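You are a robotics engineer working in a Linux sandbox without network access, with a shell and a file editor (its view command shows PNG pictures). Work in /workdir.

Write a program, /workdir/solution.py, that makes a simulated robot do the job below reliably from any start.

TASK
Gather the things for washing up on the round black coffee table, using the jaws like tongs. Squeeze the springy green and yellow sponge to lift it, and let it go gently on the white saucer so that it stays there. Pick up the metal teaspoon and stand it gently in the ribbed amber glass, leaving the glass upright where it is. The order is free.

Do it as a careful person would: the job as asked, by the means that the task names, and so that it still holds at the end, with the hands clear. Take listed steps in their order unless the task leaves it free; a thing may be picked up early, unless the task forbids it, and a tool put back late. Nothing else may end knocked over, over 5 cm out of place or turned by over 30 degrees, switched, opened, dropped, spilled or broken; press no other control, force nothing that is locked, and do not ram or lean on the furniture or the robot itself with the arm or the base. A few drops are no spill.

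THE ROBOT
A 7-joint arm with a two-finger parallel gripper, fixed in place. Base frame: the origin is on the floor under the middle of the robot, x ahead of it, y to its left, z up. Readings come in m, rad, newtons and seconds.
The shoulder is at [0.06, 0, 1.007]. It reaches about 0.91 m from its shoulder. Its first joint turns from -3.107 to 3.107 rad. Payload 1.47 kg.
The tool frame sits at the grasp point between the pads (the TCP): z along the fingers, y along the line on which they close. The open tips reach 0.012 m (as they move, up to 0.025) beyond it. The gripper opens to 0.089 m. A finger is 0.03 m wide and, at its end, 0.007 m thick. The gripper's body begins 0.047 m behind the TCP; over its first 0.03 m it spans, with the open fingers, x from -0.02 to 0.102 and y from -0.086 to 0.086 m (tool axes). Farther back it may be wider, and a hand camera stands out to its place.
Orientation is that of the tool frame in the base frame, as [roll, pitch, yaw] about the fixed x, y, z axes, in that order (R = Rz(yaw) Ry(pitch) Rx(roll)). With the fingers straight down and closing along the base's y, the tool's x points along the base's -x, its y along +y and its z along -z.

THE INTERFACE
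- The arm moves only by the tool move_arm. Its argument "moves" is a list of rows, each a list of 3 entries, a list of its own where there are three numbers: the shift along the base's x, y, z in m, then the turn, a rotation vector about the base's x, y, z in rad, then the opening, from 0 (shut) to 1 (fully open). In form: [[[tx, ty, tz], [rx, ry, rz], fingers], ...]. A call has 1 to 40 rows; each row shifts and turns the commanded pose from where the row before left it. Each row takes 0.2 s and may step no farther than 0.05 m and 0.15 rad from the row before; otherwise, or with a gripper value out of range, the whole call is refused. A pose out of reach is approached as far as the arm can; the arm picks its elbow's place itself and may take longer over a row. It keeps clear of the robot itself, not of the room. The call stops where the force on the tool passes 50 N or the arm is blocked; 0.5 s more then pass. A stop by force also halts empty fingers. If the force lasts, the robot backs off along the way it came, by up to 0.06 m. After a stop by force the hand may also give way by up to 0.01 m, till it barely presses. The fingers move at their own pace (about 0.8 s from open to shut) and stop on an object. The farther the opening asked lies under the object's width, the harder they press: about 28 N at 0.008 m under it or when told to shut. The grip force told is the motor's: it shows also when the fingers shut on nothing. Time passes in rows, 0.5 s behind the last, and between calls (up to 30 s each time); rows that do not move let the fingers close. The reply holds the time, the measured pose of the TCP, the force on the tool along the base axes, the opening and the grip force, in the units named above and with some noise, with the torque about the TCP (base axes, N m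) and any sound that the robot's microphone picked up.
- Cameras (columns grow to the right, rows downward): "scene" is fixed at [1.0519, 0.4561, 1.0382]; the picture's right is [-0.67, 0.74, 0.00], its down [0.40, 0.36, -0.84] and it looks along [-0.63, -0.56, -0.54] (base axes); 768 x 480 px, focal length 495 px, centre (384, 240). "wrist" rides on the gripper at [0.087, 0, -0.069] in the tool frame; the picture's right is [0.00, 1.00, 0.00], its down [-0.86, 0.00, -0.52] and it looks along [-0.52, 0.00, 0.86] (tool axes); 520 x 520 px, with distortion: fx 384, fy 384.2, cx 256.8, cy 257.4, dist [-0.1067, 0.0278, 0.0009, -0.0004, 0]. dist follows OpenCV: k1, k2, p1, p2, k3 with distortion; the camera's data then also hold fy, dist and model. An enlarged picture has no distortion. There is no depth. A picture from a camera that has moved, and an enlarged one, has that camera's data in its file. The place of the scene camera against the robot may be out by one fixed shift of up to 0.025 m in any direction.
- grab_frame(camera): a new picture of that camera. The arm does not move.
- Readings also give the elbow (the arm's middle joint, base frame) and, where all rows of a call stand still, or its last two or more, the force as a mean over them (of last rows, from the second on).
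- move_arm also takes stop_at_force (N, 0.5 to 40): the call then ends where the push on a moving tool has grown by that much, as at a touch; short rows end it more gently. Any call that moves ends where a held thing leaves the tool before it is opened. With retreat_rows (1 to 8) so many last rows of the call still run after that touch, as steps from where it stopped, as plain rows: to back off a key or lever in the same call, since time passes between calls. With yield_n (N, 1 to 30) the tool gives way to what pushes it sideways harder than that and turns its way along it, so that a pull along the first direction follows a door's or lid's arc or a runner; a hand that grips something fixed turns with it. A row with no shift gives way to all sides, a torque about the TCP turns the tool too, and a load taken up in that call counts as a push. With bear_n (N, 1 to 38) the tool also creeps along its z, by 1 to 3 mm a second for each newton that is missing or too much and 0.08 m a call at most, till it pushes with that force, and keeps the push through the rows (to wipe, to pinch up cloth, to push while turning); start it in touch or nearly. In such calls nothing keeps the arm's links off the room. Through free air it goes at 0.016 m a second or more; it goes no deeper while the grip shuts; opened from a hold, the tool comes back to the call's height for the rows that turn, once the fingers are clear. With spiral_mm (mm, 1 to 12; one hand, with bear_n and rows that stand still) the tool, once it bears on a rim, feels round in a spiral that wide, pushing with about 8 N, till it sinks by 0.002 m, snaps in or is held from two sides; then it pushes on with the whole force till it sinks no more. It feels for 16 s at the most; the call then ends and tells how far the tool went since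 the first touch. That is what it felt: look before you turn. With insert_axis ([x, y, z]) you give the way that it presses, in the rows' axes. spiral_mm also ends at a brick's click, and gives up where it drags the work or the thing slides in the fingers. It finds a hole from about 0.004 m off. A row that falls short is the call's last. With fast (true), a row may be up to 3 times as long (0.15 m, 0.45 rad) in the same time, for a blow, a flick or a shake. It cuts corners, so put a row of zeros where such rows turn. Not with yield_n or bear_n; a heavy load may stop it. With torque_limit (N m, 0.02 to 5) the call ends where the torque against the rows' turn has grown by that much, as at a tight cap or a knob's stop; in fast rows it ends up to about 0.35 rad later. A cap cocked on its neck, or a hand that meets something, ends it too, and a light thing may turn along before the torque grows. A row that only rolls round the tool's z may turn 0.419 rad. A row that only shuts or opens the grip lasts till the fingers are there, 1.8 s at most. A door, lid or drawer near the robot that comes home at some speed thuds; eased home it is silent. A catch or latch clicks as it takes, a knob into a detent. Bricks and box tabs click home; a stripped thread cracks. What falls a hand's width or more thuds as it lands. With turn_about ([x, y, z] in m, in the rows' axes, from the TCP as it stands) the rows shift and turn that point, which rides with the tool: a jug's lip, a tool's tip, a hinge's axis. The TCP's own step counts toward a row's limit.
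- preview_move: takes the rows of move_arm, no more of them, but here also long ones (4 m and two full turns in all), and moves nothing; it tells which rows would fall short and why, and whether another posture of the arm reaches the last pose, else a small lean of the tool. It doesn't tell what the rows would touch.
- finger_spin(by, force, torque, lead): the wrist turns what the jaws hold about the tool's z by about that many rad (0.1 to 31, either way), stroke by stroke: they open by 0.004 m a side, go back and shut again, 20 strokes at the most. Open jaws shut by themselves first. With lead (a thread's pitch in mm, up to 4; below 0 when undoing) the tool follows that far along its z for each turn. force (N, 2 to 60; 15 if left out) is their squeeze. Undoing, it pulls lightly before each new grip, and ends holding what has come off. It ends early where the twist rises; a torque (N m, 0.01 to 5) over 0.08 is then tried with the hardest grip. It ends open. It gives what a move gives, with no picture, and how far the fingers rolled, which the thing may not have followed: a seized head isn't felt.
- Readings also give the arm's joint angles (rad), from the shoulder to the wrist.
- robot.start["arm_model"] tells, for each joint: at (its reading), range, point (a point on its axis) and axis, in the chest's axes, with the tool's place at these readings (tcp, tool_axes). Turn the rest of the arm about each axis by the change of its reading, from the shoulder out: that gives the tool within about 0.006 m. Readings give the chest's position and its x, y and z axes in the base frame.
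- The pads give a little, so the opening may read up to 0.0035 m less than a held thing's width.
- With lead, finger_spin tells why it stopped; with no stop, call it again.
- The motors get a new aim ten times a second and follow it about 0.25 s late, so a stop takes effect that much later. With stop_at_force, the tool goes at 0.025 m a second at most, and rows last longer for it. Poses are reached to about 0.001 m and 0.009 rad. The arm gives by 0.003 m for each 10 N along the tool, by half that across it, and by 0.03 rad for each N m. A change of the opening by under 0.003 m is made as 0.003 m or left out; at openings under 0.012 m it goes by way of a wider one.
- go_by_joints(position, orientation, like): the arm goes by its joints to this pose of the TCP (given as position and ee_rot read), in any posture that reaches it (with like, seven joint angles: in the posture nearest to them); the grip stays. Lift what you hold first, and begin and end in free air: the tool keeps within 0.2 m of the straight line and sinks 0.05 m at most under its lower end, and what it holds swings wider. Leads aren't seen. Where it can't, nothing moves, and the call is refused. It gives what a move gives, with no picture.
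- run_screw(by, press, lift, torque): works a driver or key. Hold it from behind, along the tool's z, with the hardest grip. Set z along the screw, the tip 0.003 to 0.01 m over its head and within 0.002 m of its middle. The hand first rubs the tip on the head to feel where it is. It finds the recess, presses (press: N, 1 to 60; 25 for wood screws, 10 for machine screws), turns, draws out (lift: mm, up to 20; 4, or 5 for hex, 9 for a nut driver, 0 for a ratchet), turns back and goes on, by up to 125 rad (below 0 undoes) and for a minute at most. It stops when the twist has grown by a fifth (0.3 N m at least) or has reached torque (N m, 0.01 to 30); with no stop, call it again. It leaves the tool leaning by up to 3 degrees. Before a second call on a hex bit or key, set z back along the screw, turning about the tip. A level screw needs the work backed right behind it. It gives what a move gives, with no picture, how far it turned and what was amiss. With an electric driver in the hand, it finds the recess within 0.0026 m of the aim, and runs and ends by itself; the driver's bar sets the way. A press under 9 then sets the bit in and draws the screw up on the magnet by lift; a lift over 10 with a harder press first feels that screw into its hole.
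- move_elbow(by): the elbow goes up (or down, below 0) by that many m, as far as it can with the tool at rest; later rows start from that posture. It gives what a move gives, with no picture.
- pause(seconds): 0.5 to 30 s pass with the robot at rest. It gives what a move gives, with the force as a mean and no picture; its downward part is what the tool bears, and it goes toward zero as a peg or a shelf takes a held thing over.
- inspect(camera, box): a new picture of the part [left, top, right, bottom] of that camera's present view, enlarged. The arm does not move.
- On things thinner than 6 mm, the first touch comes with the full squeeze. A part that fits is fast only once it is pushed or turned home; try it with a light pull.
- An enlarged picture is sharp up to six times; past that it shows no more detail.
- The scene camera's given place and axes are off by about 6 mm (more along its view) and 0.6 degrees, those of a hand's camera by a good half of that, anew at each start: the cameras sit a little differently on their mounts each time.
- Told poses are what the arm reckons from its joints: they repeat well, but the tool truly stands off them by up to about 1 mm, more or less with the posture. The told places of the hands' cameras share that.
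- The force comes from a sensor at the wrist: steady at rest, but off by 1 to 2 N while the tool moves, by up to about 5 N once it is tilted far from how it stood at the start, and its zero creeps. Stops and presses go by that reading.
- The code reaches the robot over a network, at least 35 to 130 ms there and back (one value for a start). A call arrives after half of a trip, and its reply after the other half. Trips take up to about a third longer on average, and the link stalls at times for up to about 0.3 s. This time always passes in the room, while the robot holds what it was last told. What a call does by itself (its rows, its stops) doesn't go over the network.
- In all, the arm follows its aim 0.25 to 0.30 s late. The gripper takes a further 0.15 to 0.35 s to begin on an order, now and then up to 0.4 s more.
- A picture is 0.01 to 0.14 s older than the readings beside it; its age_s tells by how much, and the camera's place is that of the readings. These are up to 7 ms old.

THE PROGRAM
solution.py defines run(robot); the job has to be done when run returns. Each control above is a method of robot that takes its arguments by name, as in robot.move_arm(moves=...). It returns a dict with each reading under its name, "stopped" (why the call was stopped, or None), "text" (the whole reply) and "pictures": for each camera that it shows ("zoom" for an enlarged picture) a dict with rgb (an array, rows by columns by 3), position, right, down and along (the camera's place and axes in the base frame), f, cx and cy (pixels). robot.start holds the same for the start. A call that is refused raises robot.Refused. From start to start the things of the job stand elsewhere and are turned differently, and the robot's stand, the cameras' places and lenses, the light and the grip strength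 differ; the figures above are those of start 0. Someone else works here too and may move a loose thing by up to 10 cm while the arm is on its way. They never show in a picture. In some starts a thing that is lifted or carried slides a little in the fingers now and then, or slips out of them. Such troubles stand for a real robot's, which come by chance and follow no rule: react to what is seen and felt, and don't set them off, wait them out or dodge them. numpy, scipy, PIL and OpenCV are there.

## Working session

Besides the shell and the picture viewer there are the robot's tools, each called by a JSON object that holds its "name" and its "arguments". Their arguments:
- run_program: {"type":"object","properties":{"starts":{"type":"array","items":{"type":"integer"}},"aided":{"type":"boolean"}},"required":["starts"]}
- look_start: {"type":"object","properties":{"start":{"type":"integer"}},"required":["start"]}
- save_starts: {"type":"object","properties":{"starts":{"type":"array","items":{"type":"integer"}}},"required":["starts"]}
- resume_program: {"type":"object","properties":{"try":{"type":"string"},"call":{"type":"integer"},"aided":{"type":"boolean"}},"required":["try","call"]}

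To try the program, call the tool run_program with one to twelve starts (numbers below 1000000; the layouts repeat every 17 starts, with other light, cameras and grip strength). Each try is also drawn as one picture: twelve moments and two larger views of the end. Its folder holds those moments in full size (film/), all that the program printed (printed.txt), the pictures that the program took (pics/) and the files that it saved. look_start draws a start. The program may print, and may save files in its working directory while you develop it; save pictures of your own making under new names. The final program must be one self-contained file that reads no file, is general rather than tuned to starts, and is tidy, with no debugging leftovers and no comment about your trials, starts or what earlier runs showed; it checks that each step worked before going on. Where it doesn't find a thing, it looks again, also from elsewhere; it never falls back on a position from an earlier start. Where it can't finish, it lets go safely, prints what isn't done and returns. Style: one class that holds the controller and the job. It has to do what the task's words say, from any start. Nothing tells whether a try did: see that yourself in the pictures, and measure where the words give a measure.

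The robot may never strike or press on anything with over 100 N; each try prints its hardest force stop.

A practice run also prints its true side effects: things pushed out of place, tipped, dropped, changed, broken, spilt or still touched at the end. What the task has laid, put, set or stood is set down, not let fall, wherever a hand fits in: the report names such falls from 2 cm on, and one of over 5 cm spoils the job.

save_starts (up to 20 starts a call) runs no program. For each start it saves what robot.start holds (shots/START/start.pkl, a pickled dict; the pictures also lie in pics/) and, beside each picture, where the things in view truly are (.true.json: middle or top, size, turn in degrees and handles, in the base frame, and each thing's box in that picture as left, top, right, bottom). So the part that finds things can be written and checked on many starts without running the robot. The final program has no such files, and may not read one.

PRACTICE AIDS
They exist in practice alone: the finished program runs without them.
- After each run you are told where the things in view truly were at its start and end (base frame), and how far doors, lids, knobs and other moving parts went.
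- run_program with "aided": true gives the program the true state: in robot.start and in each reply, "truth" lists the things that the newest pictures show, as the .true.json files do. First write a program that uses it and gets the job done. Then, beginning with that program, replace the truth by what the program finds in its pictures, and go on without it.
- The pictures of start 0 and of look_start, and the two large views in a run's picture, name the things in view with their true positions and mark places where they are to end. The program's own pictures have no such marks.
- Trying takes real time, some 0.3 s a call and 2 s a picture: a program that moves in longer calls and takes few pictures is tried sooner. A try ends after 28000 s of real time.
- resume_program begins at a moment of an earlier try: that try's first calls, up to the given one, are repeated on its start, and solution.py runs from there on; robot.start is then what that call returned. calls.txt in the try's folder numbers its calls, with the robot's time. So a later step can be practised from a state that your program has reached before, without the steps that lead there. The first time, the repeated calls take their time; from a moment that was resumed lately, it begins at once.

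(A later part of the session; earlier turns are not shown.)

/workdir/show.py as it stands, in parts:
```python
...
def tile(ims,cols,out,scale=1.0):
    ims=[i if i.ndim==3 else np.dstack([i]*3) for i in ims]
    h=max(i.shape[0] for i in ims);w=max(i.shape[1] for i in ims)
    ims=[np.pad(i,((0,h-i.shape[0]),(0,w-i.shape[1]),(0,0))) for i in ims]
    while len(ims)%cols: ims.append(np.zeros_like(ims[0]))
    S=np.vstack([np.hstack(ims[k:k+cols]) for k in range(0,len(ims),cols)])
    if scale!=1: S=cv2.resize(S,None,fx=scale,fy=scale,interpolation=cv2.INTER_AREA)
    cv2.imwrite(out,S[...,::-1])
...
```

View /workdir/runs/013_start5009/film.png

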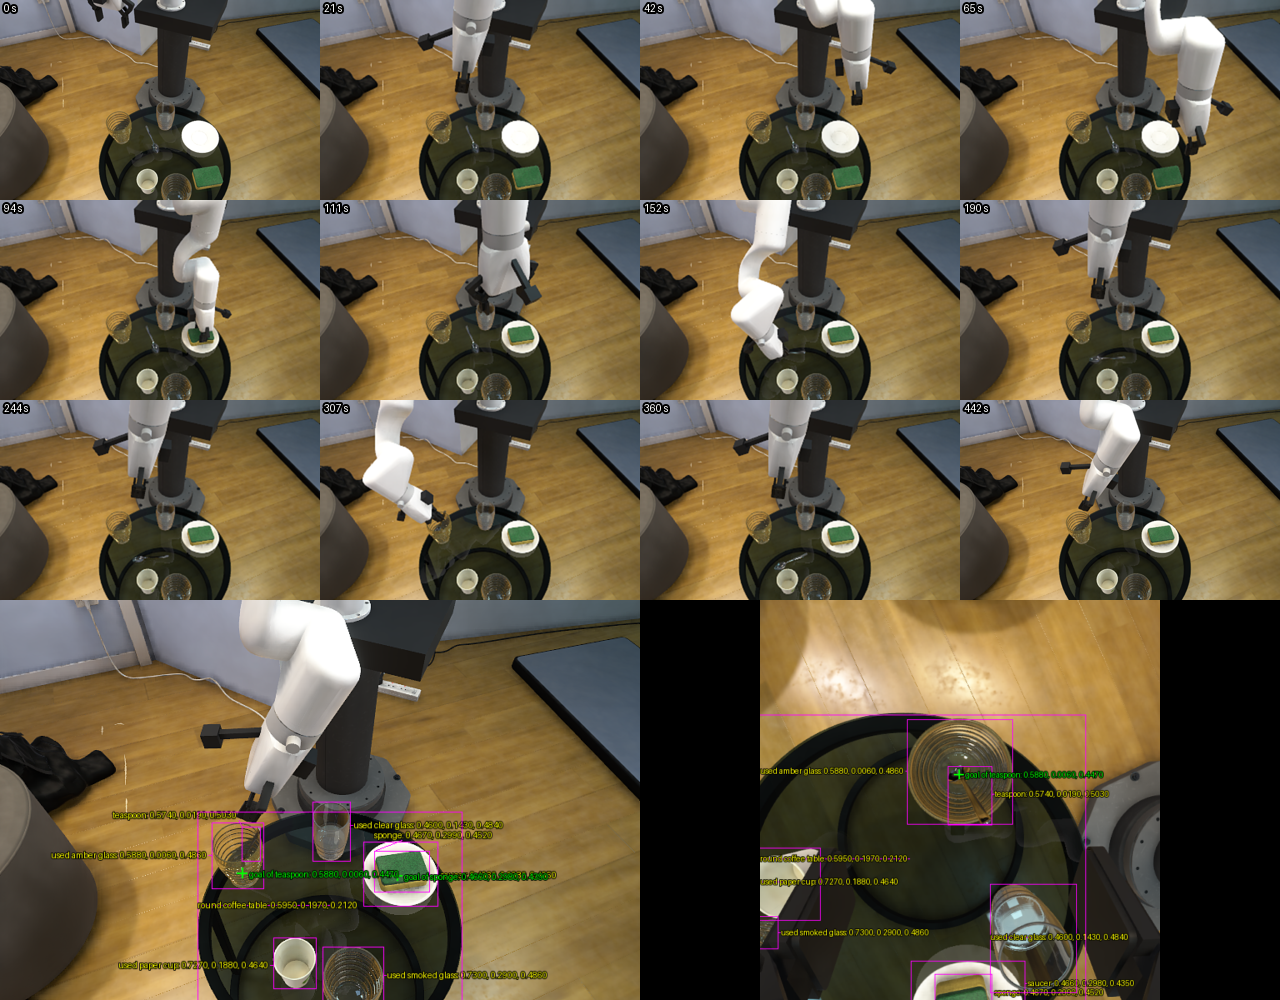

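```bash
cd /workdir && ls runs/013_start5009 runs/013_start5009/pics | head -120 | tr '\n' ' '; echo; cat runs/013_start5009/printed.txt; echo; ls runs/013_start5011/pics | grep png | tr '\n' ' '; python3 - <<'E'
import json,glob
for s in (5009,5011):
    print(s)
    for f in sorted(glob.glob(f'/workdir/runs/013_start{s}/pics/*wrist.json')):
        j=json.load(open(f)); print(f.split('/')[-1][:3],[round(x,2) for x in j['position']],[round(x,2) for x in j['along']],end=' | ')
    print()
E
```

```text
runs/013_start5009: calls.txt film film.png pics printed.txt solution.py  runs/013_start5009/pics: 000_scene.json 000_scene.png 000_wrist.json 000_wrist.png 003_scene.json 003_scene.png 008_wrist.json 008_wrist.png 012_wrist.json 012_wrist.png 017_wrist.json 017_wrist.png 020_wrist.json 020_wrist.png 024_wrist.json 024_wrist.png 028_wrist.json 028_wrist.png 031_wrist.json 031_wrist.png 038_wrist.json 038_wrist.png 042_wrist.json 042_wrist.png 050_wrist.json 050_wrist.png 054_wrist.json 054_wrist.png 064_wrist.json 064_wrist.png 076_wrist.json 076_wrist.png 080_wrist.json 080_wrist.png 083_wrist.json 083_wrist.png 088_wrist.json 088_wrist.png 092_wrist.json 092_wrist.png 103_wrist.json 103_wrist.png 116_wrist.json 116_wrist.png 119_wrist.json 119_wrist.png 123_wrist.json 123_wrist.png 127_wrist.json 127_wrist.png 131_wrist.json 131_wrist.png 150_wrist.json 150_wrist.png 153_wrist.json 153_wrist.png 158_wrist.json 158_wrist.png 162_wrist.json 162_wrist.png 166_wrist.json 166_wrist.png 176_wrist.json 176_wrist.png 179_wrist.json 179_wrist.png 182_wrist.json 182_wrist.png 189_wrist.json 189_wrist.png 210_wrist.json 210_wrist.png 213_wrist.json 213_wrist.png 218_wrist.json 218_wrist.png 222_wrist.json 222_wrist.png 226_wrist.json 226_wrist.png 235_wrist.json 235_wrist.png 238_wrist.json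 238_wrist.png 252_wrist.json 252_wrist.png 255_wrist.json 255_wrist.png 259_wrist.json 259_wrist.png 262_wrist.json 262_wrist.png 
Trouble: the arm was stopped (stopped in row 4: the held thing left the tool; the commanded pose is now the measured one).
Nothing is felt under the spoon; looking at its place again.
Trouble: the spoon has slipped.
The sponge is in its place.
The spoon is in its place.

000_scene.png 000_wrist.png 003_scene.png 007_wrist.png 011_wrist.png 015_wrist.png 020_wrist.png 024_wrist.png 028_wrist.png 031_wrist.png 037_wrist.png 041_wrist.png 049_wrist.png 053_wrist.png 063_wrist.png 077_wrist.png 081_wrist.png 085_wrist.png 090_wrist.png 094_wrist.png 111_wrist.png 115_wrist.png 118_wrist.png 123_wrist.png 127_wrist.png 137_wrist.png 151_wrist.png 154_wrist.png 157_wrist.png 163_wrist.png 167_wrist.png 177_wrist.png 180_wrist.png 198_wrist.png 202_wrist.png 205_wrist.png 210_wrist.png 214_wrist.png 223_wrist.png 227_wrist.png 232_wrist.png 235_wrist.png 238_wrist.png 242_wrist.png 245_wrist.png 257_wrist.png 261_wrist.png 264_wrist.png 268_wrist.png 5009
000 [0.31, -0.08, 0.9] [0.52, 0.0, -0.86] | 008 [0.43, 0.22, 0.93] [0.37, -0.06, -0.93] | 012 [0.67, 0.31, 0.93] [-0.23, -0.29, -0.93] | 017 [0.63, 0.07, 0.93] [-0.13, 0.35, -0.93] | 020 [0.48, 0.09, 0.93] [0.23, 0.29, -0.93] | 024 [0.72, 0.18, 0.93] [-0.37, 0.06, -0.93] | 028 [0.52, 0.34, 0.93] [0.14, -0.34, -0.93] | 031 [0.44, 0.38, 0.71] [0.13, -0.34, -0.93] | 038 [0.43, 0.22, 0.71] [0.15, 0.34, -0.93] | 042 [0.54, 0.27, 0.71] [-0.34, 0.14, -0.93] | 050 [0.56, 0.44, 0.68] [0.43, -0.34, -0.84] | 054 [0.56, 0.44, 0.56] [0.43, -0.34, -0.84] | 064 [0.41, 0.36, 0.57] [0.43, -0.34, -0.84] | 076 [0.45, 0.23, 0.93] [0.37, -0.06, -0.93] | 080 [0.69, 0.31, 0.93] [-0.23, -0.29, -0.93] | 083 [0.65, 0.07, 0.93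] [-0.13, 0.35, -0.93] | 088 [0.63, 0.2, 0.65] [-0.56, -0.54, -0.63] | 092 [0.63, 0.2, 0.52] [-0.56, -0.54, -0.63] | 103 [0.69, 0.04, 0.53] [-0.39, 0.68, -0.63] | 116 [0.45, 0.23, 0.93] [0.36, -0.06, -0.93] | 119 [0.69, 0.31, 0.93] [-0.23, -0.29, -0.93] | 123 [0.65, 0.07, 0.93] [-0.14, 0.35, -0.93] | 127 [0.62, 0.17, 0.72] [0.12, -0.2, -0.97] | 131 [0.62, 0.17, 0.6] [0.12, -0.2, -0.97] | 150 [0.45, 0.23, 0.93] [0.37, -0.06, -0.93] | 153 [0.69, 0.31, 0.93] [-0.23, -0.28, -0.93] | 158 [0.65, 0.07, 0.93] [-0.14, 0.35, -0.93] | 162 [0.62, 0.17, 0.72] [0.08, -0.13, -0.99] | 166 [0.62, 0.17, 0.6] [0.08, -0.13, -0.99] | 176 [0.63, -0.07, 0.77] [-0.26, 0.45, -0.86] | 179 [0.64, -0.09, 0.71] [-0.46, 0.79, -0.4] | 182 [0.64, -0.09, 0.71] [-0.45, 0.78, -0.44] | 189 [0.64, -0.09, 0.71] [-0.45, 0.77, -0.45] | 210 [0.45, 0.22, 0.93] [0.37, -0.06, -0.93] | 213 [0.69, 0.31, 0.93] [-0.24, -0.29, -0.93] | 218 [0.65, 0.07, 0.93] [-0.13, 0.35, -0.93] | 222 [0.63, 0.17, 0.72] [0.12, -0.1, -0.99] | 226 [0.63, 0.17, 0.6] [0.12, -0.1, -0.99] | 235 [0.66, -0.05, 0.77] [-0.4, 0.33, -0.86] | 238 [0.67, -0.06, 0.7] [-0.71, 0.59, -0.39] | 252 [0.45, 0.23, 0.93] [0.36, -0.06, -0.93] | 255 [0.69, 0.31, 0.93] [-0.24, -0.29, -0.93] | 259 [0.65, 0.07, 0.93] [-0.13, 0.35, -0.93] | 262 [0.59, 0.01, 0.8] [-0.02, 0.07, -1.0] | 
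5011
000 [0.31, 0.08, 0.91] [0.52, -0.0, -0.86] | 007 [0.31, 0.3, 0.93] [0.37, 0.07, -0.93] | 011 [0.5, 0.47, 0.93] [-0.13, -0.35, -0.93] | 015 [0.54, 0.22, 0.93] [-0.23, 0.28, -0.93] | 020 [0.4, 0.19, 0.93] [0.12, 0.35, -0.93] | 024 [0.59, 0.36, 0.93] [-0.37, -0.07, -0.93] | 028 [0.36, 0.44, 0.93] [0.24, -0.29, -0.93] | 031 [0.27, 0.51, 0.71] [0.24, -0.29, -0.93] | 037 [0.31, 0.36, 0.71] [0.03, 0.37, -0.93] | 041 [0.4, 0.44, 0.71] [-0.37, 0.03, -0.93] | 049 [0.46, 0.6, 0.69] [0.13, -0.38, -0.91] | 053 [0.46, 0.6, 0.57] [0.13, -0.38, -0.91] | 063 [0.31, 0.52, 0.58] [0.13, -0.39, -0.91] | 077 [0.31, 0.31, 0.93] [0.36, 0.07, -0.93] | 081 [0.49, 0.48, 0.93] [-0.12, -0.36, -0.93] | 085 [0.54, 0.24, 0.93] [-0.25, 0.28, -0.93] | 090 [0.4, 0.39, 0.68] [0.37, -0.36, -0.86] | 094 [0.4, 0.39, 0.55] [0.36, -0.37, -0.86] | 111 [0.31, 0.31, 0.93] [0.36, 0.07, -0.93] | 115 [0.5, 0.48, 0.93] [-0.12, -0.35, -0.93] | 118 [0.54, 0.24, 0.93] [-0.25, 0.28, -0.93] | 123 [0.4, 0.38, 0.68] [0.41, -0.32, -0.86] | 127 [0.4, 0.39, 0.55] [0.41, -0.33, -0.85] | 137 [0.43, 0.55, 0.57] [0.13, -0.5, -0.86] | 151 [0.31, 0.31, 0.93] [0.37, 0.07, -0.93] | 154 [0.49, 0.48, 0.93] [-0.12, -0.35, -0.93] | 157 [0.54, 0.23, 0.93] [-0.25, 0.28, -0.93] | 163 [0.45, 0.44, 0.72] [-0.05, 0.23, -0.97] | 167 [0.46, 0.44, 0.6] [-0.06, 0.23, -0.97] | 177 [0.47, 0.26, 0.77] [0.09, -0.51, -0.86] | 180 [0.47, 0.28, 0.71] [0.15, -0.87, -0.47] | 198 [0.31, 0.32, 0.93] [0.37, 0.07, -0.93] | 202 [0.49, 0.48, 0.93] [-0.12, -0.35, -0.93] | 205 [0.54, 0.23, 0.93] [-0.25, 0.28, -0.93] | 210 [0.46, 0.45, 0.72] [0.02, 0.15, -0.99] | 214 [0.46, 0.45, 0.6] [0.02, 0.16, -0.99] | 223 [0.5, 0.26, 0.77] [-0.1, -0.51, -0.85] | 227 [0.5, 0.29, 0.71] [-0.16, -0.9, -0.4] | 232 [0.31, 0.31, 0.93] [0.36, 0.07, -0.93] | 235 [0.5, 0.48, 0.93] [-0.12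, -0.36, -0.93] | 238 [0.54, 0.23, 0.93] [-0.24, 0.28, -0.93] | 242 [0.54, 0.11, 0.77] [-0.33, 0.39, -0.86] | 245 [0.55, 0.09, 0.71] [-0.59, 0.7, -0.4] | 257 [0.31, 0.31, 0.93] [0.37, 0.07, -0.93] | 261 [0.49, 0.48, 0.93] [-0.12, -0.35, -0.93] | 264 [0.54, 0.23, 0.93] [-0.25, 0.28, -0.93] | 268 [0.48, 0.18, 0.8] [-0.05, 0.05, -1.0] | 
```

```bash
cd /workdir && cmp solution.py final_v1.py && echo same && wc -l solution.py && python3 -m py_compile solution.py && grep -n -i -E "truth|open\(|pickle|imwrite|\.save|np\.load|start [0-9]|trial|debug" solution.py; grep -n "^class \|^def " solution.py; ls runs | tail -15; for d in runs/013_*; do echo "== $d"; cat $d/printed.txt; done
```

```text
same
1069 solution.py
62:class Trouble(Exception):
66:class WashingUp:
1068:def run(robot):
012_start124
012_start125
012_start126
013_start5001
013_start5002
013_start5003
013_start5004
013_start5005
013_start5006
013_start5007
013_start5008
013_start5009
013_start5010
013_start5011
013_start5012
== runs/013_start5001
The sponge is in its place.
The spoon is in its place.
== runs/013_start5002
The sponge is in its place.
The spoon is in its place.
== runs/013_start5003
The sponge is in its place.
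The spoon is in its place.
== runs/013_start5004
The sponge is in its place.
The spoon is in its place.
== runs/013_start5005
The sponge is in its place.
The spoon is in its place.
== runs/013_start5006
The sponge is in its place.
The spoon is in its place.
== runs/013_start5007
The sponge is in its place.
The spoon is in its place.
== runs/013_start5008
The sponge is in its place.
The spoon is in its place.
== runs/013_start5009
Trouble: the arm was stopped (stopped in row 4: the held thing left the tool; the commanded pose is now the measured one).
Nothing is felt under the spoon; looking at its place again.
Trouble: the spoon has slipped.
The sponge is in its place.
The spoon is in its place.
== runs/013_start5010
The sponge is in its place.
The spoon is in its place.
== runs/013_start5011
Trouble: the arm was stopped (stopped in row 6: the held thing left the tool; the commanded pose is now the measured one).
Trouble: the spoon has slipped.
The amber glass does not show where it was.
The sponge is in its place.
The spoon is in its place.
== runs/013_start5012
The sponge is in its place.
The spoon is in its place.
```

```bash
cd /workdir && ls runs/013_start5009 runs/013_start5011 && cat show.py && sed -n 1,400p parts/50_job.py
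```

```text
runs/013_start5009:
calls.txt
film
film.png
pics
printed.txt
solution.py

runs/013_start5011:
calls.txt
film
film.png
pics
printed.txt
solution.py
import pickle,sys,numpy as np,cv2
def tile(ims,cols,out,scale=1.0):
    ims=[i if i.ndim==3 else np.dstack([i]*3) for i in ims]
    h=max(i.shape[0] for i in ims);w=max(i.shape[1] for i in ims)
    ims=[np.pad(i,((0,h-i.shape[0]),(0,w-i.shape[1]),(0,0))) for i in ims]
    while len(ims)%cols: ims.append(np.zeros_like(ims[0]))
    S=np.vstack([np.hstack(ims[k:k+cols]) for k in range(0,len(ims),cols)])
    if scale!=1: S=cv2.resize(S,None,fx=scale,fy=scale,interpolation=cv2.INTER_AREA)
    cv2.imwrite(out,S[...,::-1])
if __name__=='__main__':
    d=pickle.load(open(sys.argv[1]+'/data.pkl','rb'))
    tile([p['rgb'] for k in ('survey','spoon','used amber glass','used smoked glass','sponge') for p in d[k] if p],4,'/tmp/a.png',0.75)
    # ---------------------------------------------------------------- looking round

    def views(self):
        """Pictures of the table from one side after another, past whatever the hand holds."""
        centre = np.r_[self.table, TABLE_Z + 0.035]
        raised = 0.35 if self.held and self.held["name"] == "sponge" else 0.08
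        for slant, sides in ((0.3, (150, 30, -90, -150, -30, 90)), (0.15, (120, 0, -120)), (0.45, (-160, -60, 60))):
            for side in np.radians(sides):
                pose = self.view_pose(centre, self.bearing(centre) + side, slant, 0.49, raised)
                if self.postures(pose)[1].max() > 0.08:
                    yield self.look_from(pose)

    def close_views(self, point, slant, distance):
        """Pictures of a point from three sides that the arm can reach and that lie well apart."""
        yaws = self.pose()[3] + np.radians([0, 135, -135, 90, -90, 180, 45, -45])
        poses = np.array([self.view_pose(point, yaw, slant, distance) for yaw in yaws])
        for pose in poses[self.postures(poses)[1].max(1) > 0.1][:3]:
            yield self.look_from(pose)

    def wide_views(self):
        """Pictures in which to seek the table: the scene camera's, then the hand's round the robot."""
        yield self.photograph("scene")
        for bearing in np.radians([0, 45, 90, -45, -90]):
            point = np.r_[self.shoulder[:2] + 0.58 * self.heading(bearing), TABLE_Z]
            yield self.look_from(self.view_pose(point, bearing + np.pi, 0.15, 0.62))

    def find_table(self):
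        """Find the round table with the saucer on it, and tune the hand camera; gives the pictures taken."""
        step = 0.005
        for picture in self.wide_views():
            rim, saucer = (self.fit_map([picture], kind, self.shoulder[:2], 0.85, step)[0][0]
                           for kind in ("table", "saucer"))
            score = rim + ndimage.maximum_filter(saucer, round(1.5 * TABLE_RADIUS / step))
            cell = np.unravel_index(np.argmax(score), score.shape)
            if rim[cell] < LEAST_FIT["table"]:
                continue
            self.table = self.shoulder[:2] + step * (np.array(cell[::-1]) - len(rim) // 2)
            pictures = list(itertools.islice(self.views(), 6))
            if pictures:
                table = self.best_fit(pictures, "table", self.table, 0.08, 0.004)
                saucer = self.best_fit(pictures, "saucer", table["xy"], TABLE_RADIUS, step)
                if self.convinces(table, saucer):
                    close = self.close_views(np.r_[saucer["xy"], TABLE_Z + SAUCER_HEIGHT], 0.3, 0.28)
                    self.calibrate([*pictures, *close], saucer["xy"])
                    self.table = table["xy"]
                    return pictures
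        raise Trouble("the table is not to be seen")

    def survey(self):
        """Find the things from three sides at least, and from more while one is missing."""
        pictures = [] if self.calibrated else self.find_table()
        away = {self.held["name"]} if self.held else set()
        loose = {"sponge", "spoon"} - away - (self.placed & {"spoon"})
        views = self.views()
        for first in (True, False, False, False):
            if not (first and pictures):
                pictures += itertools.islice(views, 3)
            if not pictures:
                raise Trouble("no view of the table is within reach")
            found = self.find_things(pictures[-6:], loose)
            if found.keys() >= loose | {"saucer", "amber glass", "smoked glass", "clear glass", "paper cup"}:
                break
        self.things = {**{name: self.things[name] for name in away}, **found}
        self.spots = None
        if "spoon" in self.placed and "amber glass" in found:
            found["amber glass"]["radius"] += 0.008
            found["amber glass"]["top"] += 0.025

    def unmoved(self, picture, target):
        """Whether a close picture bears the survey out. What a second survey confirms is not doubted again."""
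        for name, thing in self.things.items():
            confirmed = np.linalg.norm(self.doubted.get(name, np.inf) - thing["xy"]) < 0.004
            in_hand = self.held and name == self.held["name"]
            if not (confirmed or in_hand) and self.has_moved(picture, thing, closely=name == target):
                print(f"The {name} does not show where it was.")
                self.doubted[name] = thing["xy"]
                return False
        return True

    def sponge_rests(self):
        return ({"sponge", "saucer"} <= self.things.keys()
                and np.linalg.norm(self.things["sponge"]["xy"] - self.things["saucer"]["xy"]) < 0.025)

    def spoon_stands(self):
        """Look down into the amber glass for the handle that leans on its rim."""
        if "amber glass" not in self.things:
            return False
        rim = np.r_[self.things["amber glass"]["xy"], TABLE_Z + GLASS_HEIGHT]
        for picture in self.close_views(rim, 0.0, 0.25):
            glass = self.best_fit([picture], "ribbed glass", rim[:2], 0.02, 0.0007)
            handle = self.best_fit([picture], "standing handle", glass["xy"], 0.005, 0.0005,
                                   np.radians(np.arange(0, 360, 2)))
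            if self.convinces(glass, handle):
                return True
        return False

    # ---------------------------------------------------------------- handling

    def squeezes(self):
        """Whether there is anything between the pads."""
        return self.reading["gripper_force"] > 1.5 and self.reading["width"] > 0.001

    def grips(self, name):
        """Whether the pads hold the thing across its width."""
        least, most = (0.035, 0.066) if name == "sponge" else (0.004, 0.012)
        return self.squeezes() and least < self.reading["width"] < most

    def take(self, name, grasp, posture, opening):
        """Come down on a thing, watching it on the way, grip it and lift it a little."""
        self.set_fingers(opening)
        self.travel(self.at_height(grasp, HOVER_Z), posture)
        for height in (0.035, 0.004):
            if not self.unmoved(self.photograph(), name):
                raise Trouble(f"the way to the {name} has to be planned anew")
            self.go(self.at_height(grasp, grasp[2] + height), pace=0.5, stop_at_force=4)
        touched = self.feel_down(grasp, 0.0 if name == "sponge" else 0.004, 2.5)
        if touched:
            self.nudge([0, 0, 0.0005])
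        self.set_fingers(*((SPONGE_SQUEEZE, 4) if name == "sponge" else (0.0,)))
        grasp = self.pose()
        self.held = dict(name=name, grasp=grasp, posture=self.joints(),
                         load=self.to_tool(grasp, self.points_of(name)))
        if self.grips(name):
            self.go(self.at_height(grasp, grasp[2] + 0.025), pace=0.3)
        if not self.grips(name):
            raise Trouble(f"the fingers have no good hold of the {name}")

    def return_over_grasp(self):
        """Bring the held thing back over the place where it was taken."""
        grasp = self.held["grasp"]
        if self.offset_from(self.at_height(grasp, self.pose()[2])) > 0.008:
            self.rise(SPOON_CARRY_Z)
            self.travel(self.at_height(grasp, SPOON_CARRY_Z), self.held["posture"])

    def carry(self, goal, placings, heights):
        """Bring the held thing to just over its goal, following a goal or a load that has moved."""
        held = self.held
        for _ in range(6):
            route, _ = self.plan_carry(held["name"], self.pose(), self.joints(), held["load"],
                                       placings(held["grasp"], held["load"]), heights)
            if route is None:
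                self.return_over_grasp()
                continue
            lifted, over, ready, placing = route
            self.go(lifted, over, pace=0.6)
            picture = self.photograph()
            in_place = self.unmoved(picture, goal)
            if in_place and self.offset_from(ready) > 0.008:
                self.go(ready, pace=0.5)
                picture = self.photograph()
                in_place = self.unmoved(picture, goal)
            if not self.grips(held["name"]):
                raise Trouble(f"the {held['name']} has slipped")
            if not in_place:
                self.rise(SPOON_CARRY_Z)
                self.survey()
                self.require(goal)
                continue
            if goal == "amber glass":
                load = self.held_spoon(picture)
                if np.linalg.norm(load[0] - held["load"][0]) > 0.012:
                    held["load"] = load
                    continue
            return placing
        raise Trouble(f"there is no safe way to bring the {held['name']} to its place")

    def set_down(self, placing):
        """Lower the held thing to its place; True if it is felt to rest there."""
        near = self.at_height(placing, placing[2] + 0.02)
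        if self.pose()[2] > near[2] + 0.02:
            self.go(near, pace=0.5, stop_at_force=3)
        touched = self.feel_down(placing, 0.008, 1.5)
        if not self.grips(self.held["name"]):
            raise Trouble(f"the {self.held['name']} has slipped")
        return touched

    def release(self, opening):
        """Open the fingers slowly and draw them straight up."""
        self.held = None
        self.set_fingers(opening, 3)
        self.rise(min(self.pose()[2] + 0.04, HOVER_Z), pace=0.3)
        self.rise(HOVER_Z)

    def let_go(self):
        """After trouble: put a thing that is still held back where it was, and get clear of the table."""
        held = self.held
        if held:
            self.reading = self.robot.pause(seconds=0.5)
            if self.squeezes():
                self.return_over_grasp()
                self.move(self.at_height(held["grasp"], held["grasp"][2] - 0.002), pace=0.3, stop_at_force=3)
            self.release(SPONGE_RELEASE if held["name"] == "sponge" else SPOON_RELEASE)
        self.rise(HOVER_Z)
        self.set_fingers(FULL_OPENING)

    def require(self, *names):
        for name in names:
            if name and name not in self.things:
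                raise Trouble(f"the {name} is not to be seen")

    def transfer(self, name, grasps, opening, least_room, goal, placings, heights):
        """Take a thing and set it down at its goal; False if no such move can be planned."""
        plan = self.plan_grasp(name, grasps, opening, least_room, placings, heights)
        if plan is None:
            return False
        self.take(name, *plan, opening)
        if not self.set_down(self.carry(goal, placings, heights)):
            print(f"Nothing is felt under the {name}; looking at its place again.")
            self.set_down(self.carry(goal, placings, heights))
        self.release(SPONGE_RELEASE if name == "sponge" else SPOON_RELEASE)
        return True

    # ---------------------------------------------------------------- the job

    def lay_sponge(self):
        self.require("sponge", "saucer")
        if not any(self.transfer("sponge", self.sponge_grasps(), opening, 0.003, "saucer",
                                 self.sponge_placings, LOW_CARRY_ZS) for opening in SPONGE_APPROACHES):
            raise Trouble("there is no room to take the sponge")
        self.placed.add("sponge")

    def stand_spoon(self):
        """Stand the spoon in the glass, or first lay it where the hand has room to take it for that."""
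        self.require("spoon", "amber glass")
        if self.transfer("spoon", self.standing_grasps(), SPOON_APPROACH, 0.012, "amber glass",
                         self.standing_placings, [SPOON_CARRY_Z]):
            self.placed.add("spoon")
        elif not self.transfer("spoon", self.shifting_grasps(), SPOON_APPROACH, 0.003, None,
                               self.shifting_placings, LOW_CARRY_ZS):
            raise Trouble("there is no room to take the spoon")

    def take_stock(self):
        """Look the table over; a thing counts as placed only while it is seen in its place."""
        self.survey()
        if "sponge" in self.placed and not self.sponge_rests():
            self.placed.remove("sponge")
        if "spoon" not in self.things and self.spoon_stands():
            self.placed.add("spoon")
        elif "spoon" in self.placed:
            self.placed.remove("spoon")
            self.survey()

    def work(self):
        steps = {"sponge": self.lay_sponge, "spoon": self.stand_spoon}
        failures = dict.fromkeys(steps, 0)
        for rounds_left in range(ROUNDS, -1, -1):
            name = None
            try:
                self.let_go()
                self.take_stock()
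                open_steps = [name for name in steps if name not in self.placed and failures[name] < MOST_FAILURES]
                if not open_steps or not rounds_left:
                    break
                name = min(open_steps, key=failures.get)
                steps[name]()
            except (Trouble, self.robot.Refused) as trouble:
                print(f"Trouble: {trouble}.")
                if name:
                    failures[name] += 1
        for name in steps:
            print(f"The {name} is in its place." if name in self.placed else f"Not done: {UNDONE[name]}.")


def run(robot):
    WashingUp(robot).work()
```

```bash
cd /workdir && for d in runs/013_*; do cmp solution.py $d/solution.py || echo "differs $d"; done; python3 - <<'E'
import cv2
from show import tile
ims=[]
for r,ns in (("5009",(176,179,182,189)),("5011",(177,180,223,227))):
    for n in ns:
        im=cv2.imread(f"runs/013_start{r}/pics/{n:03d}_wrist.png")
        im=im[...,::-1].copy()
        cv2.putText(im,f"{r} {n}",(8,26),0,0.8,(255,0,0),2)
        ims.append(im)
tile(ims,4,"/tmp/troubles.png",0.9)
E
grep -n -i -B3 -A2 "left the tool" runs/013_start5009/calls.txt runs/013_start5011/calls.txt | cut -c1-260
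```

```text
(no output)
```

View /tmp/troubles.png

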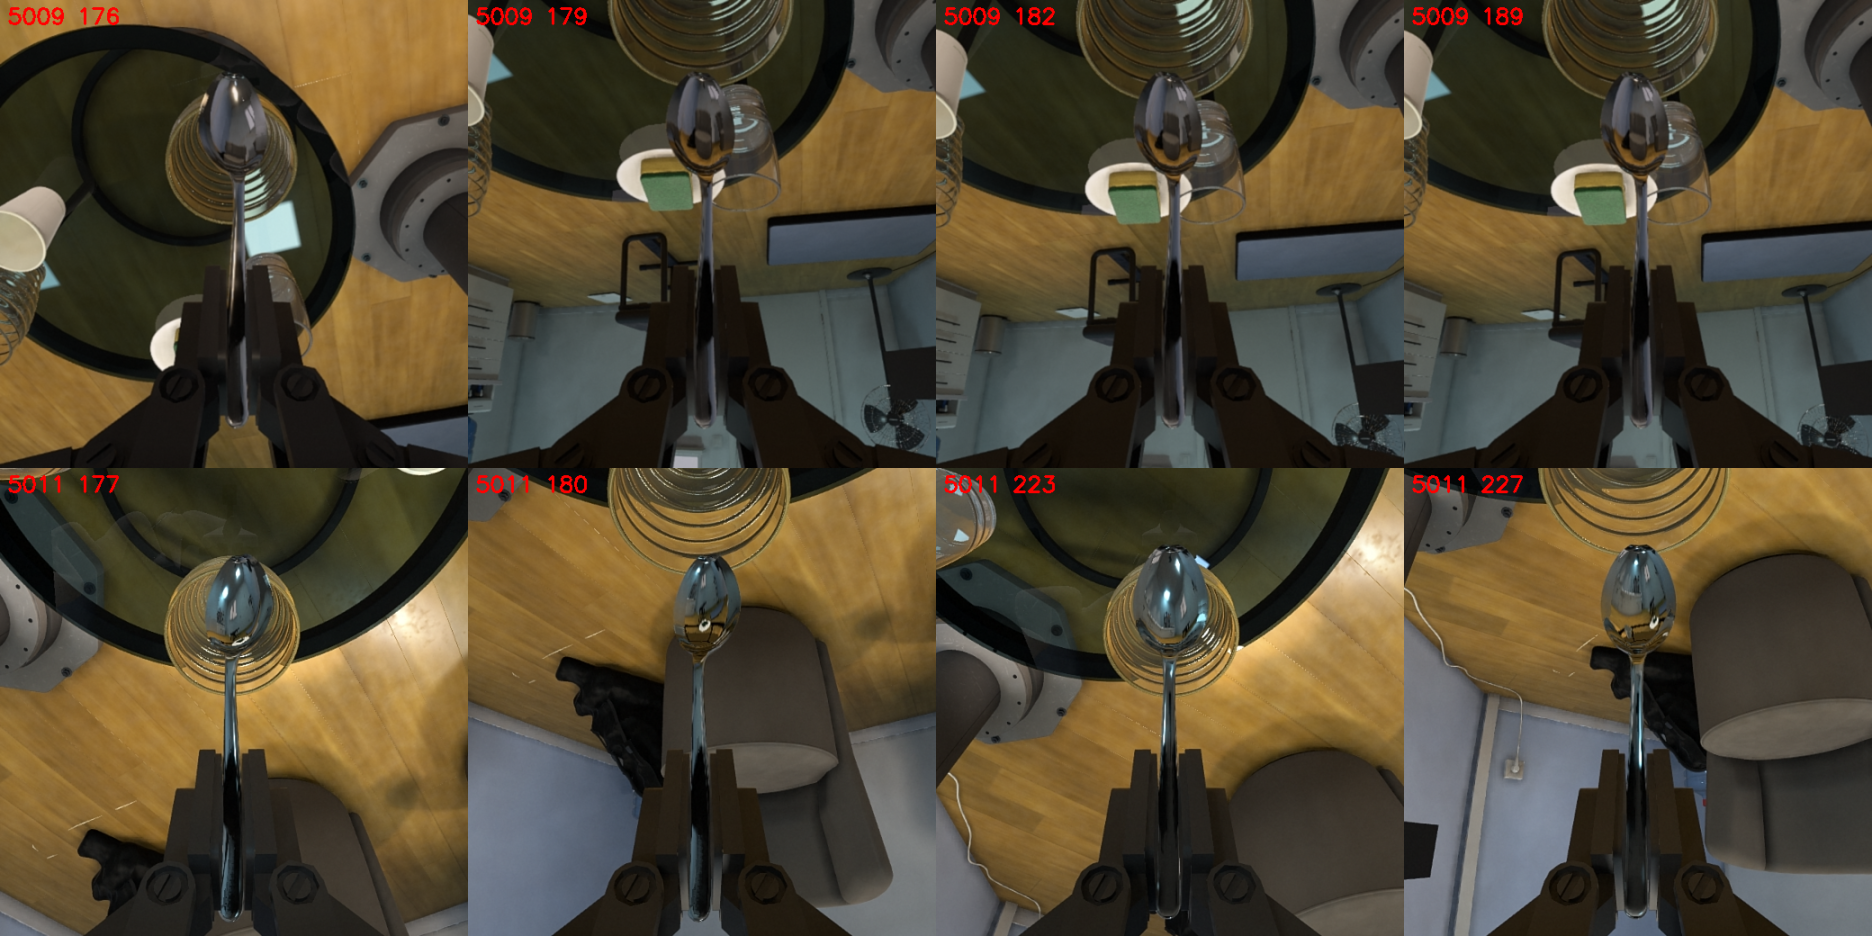

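```bash
cd /workdir && head -3 runs/013_start5009/calls.txt | cut -c1-400; echo; sed -n 168,200p runs/013_start5009/calls.txt | cut -c1-330; echo; sed -n 168,190p runs/013_start5011/calls.txt | cut -c1-330; grep -n -i "stop" runs/013_start5009/calls.txt runs/013_start5011/calls.txt | grep -v stop_at_force | cut -c1-300 | head
```

```text
1 1.2 s move_arm
2 2.3 s pause
3 2.3 s grab_frame

168 336.6 s move_arm
169 338.0 s move_arm
170 339.6 s move_arm
171 341.6 s move_arm
172 343.2 s move_arm
173 349.3 s go_by_joints
174 350.1 s move_arm
175 351.1 s pause
176 351.1 s grab_frame
177 355.6 s move_arm
178 356.7 s pause
179 356.7 s grab_frame
180 360.1 s go_by_joints
181 360.9 s move_arm
182 361.9 s pause
183 362.0 s grab_frame
184 367.0 s move_arm
185 370.5 s move_arm
186 371.5 s pause
187 371.6 s grab_frame
188 378.1 s move_arm
189 379.1 s pause
190 379.2 s grab_frame
191 381.2 s move_arm
192 382.2 s pause
193 384.3 s move_arm
194 385.1 s move_arm
195 386.9 s move_arm
196 388.2 s move_arm
197 393.4 s move_arm
198 394.5 s pause
199 394.6 s grab_frame
200 397.6 s move_arm

168 323.6 s pause
169 323.6 s grab_frame
170 328.1 s move_arm
171 329.1 s pause
172 329.2 s grab_frame
173 334.4 s move_arm
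174 337.0 s go_by_joints
175 338.4 s move_arm
176 339.4 s pause
177 339.5 s grab_frame
178 345.3 s move_arm
179 346.3 s pause
180 346.4 s grab_frame
181 348.3 s move_arm
182 349.4 s pause
183 351.1 s move_arm
184 351.9 s move_arm
185 353.7 s move_arm
186 354.9 s move_arm
187 360.2 s move_arm
188 361.2 s pause
189 361.3 s grab_frame
190 364.3 s move_arm
```

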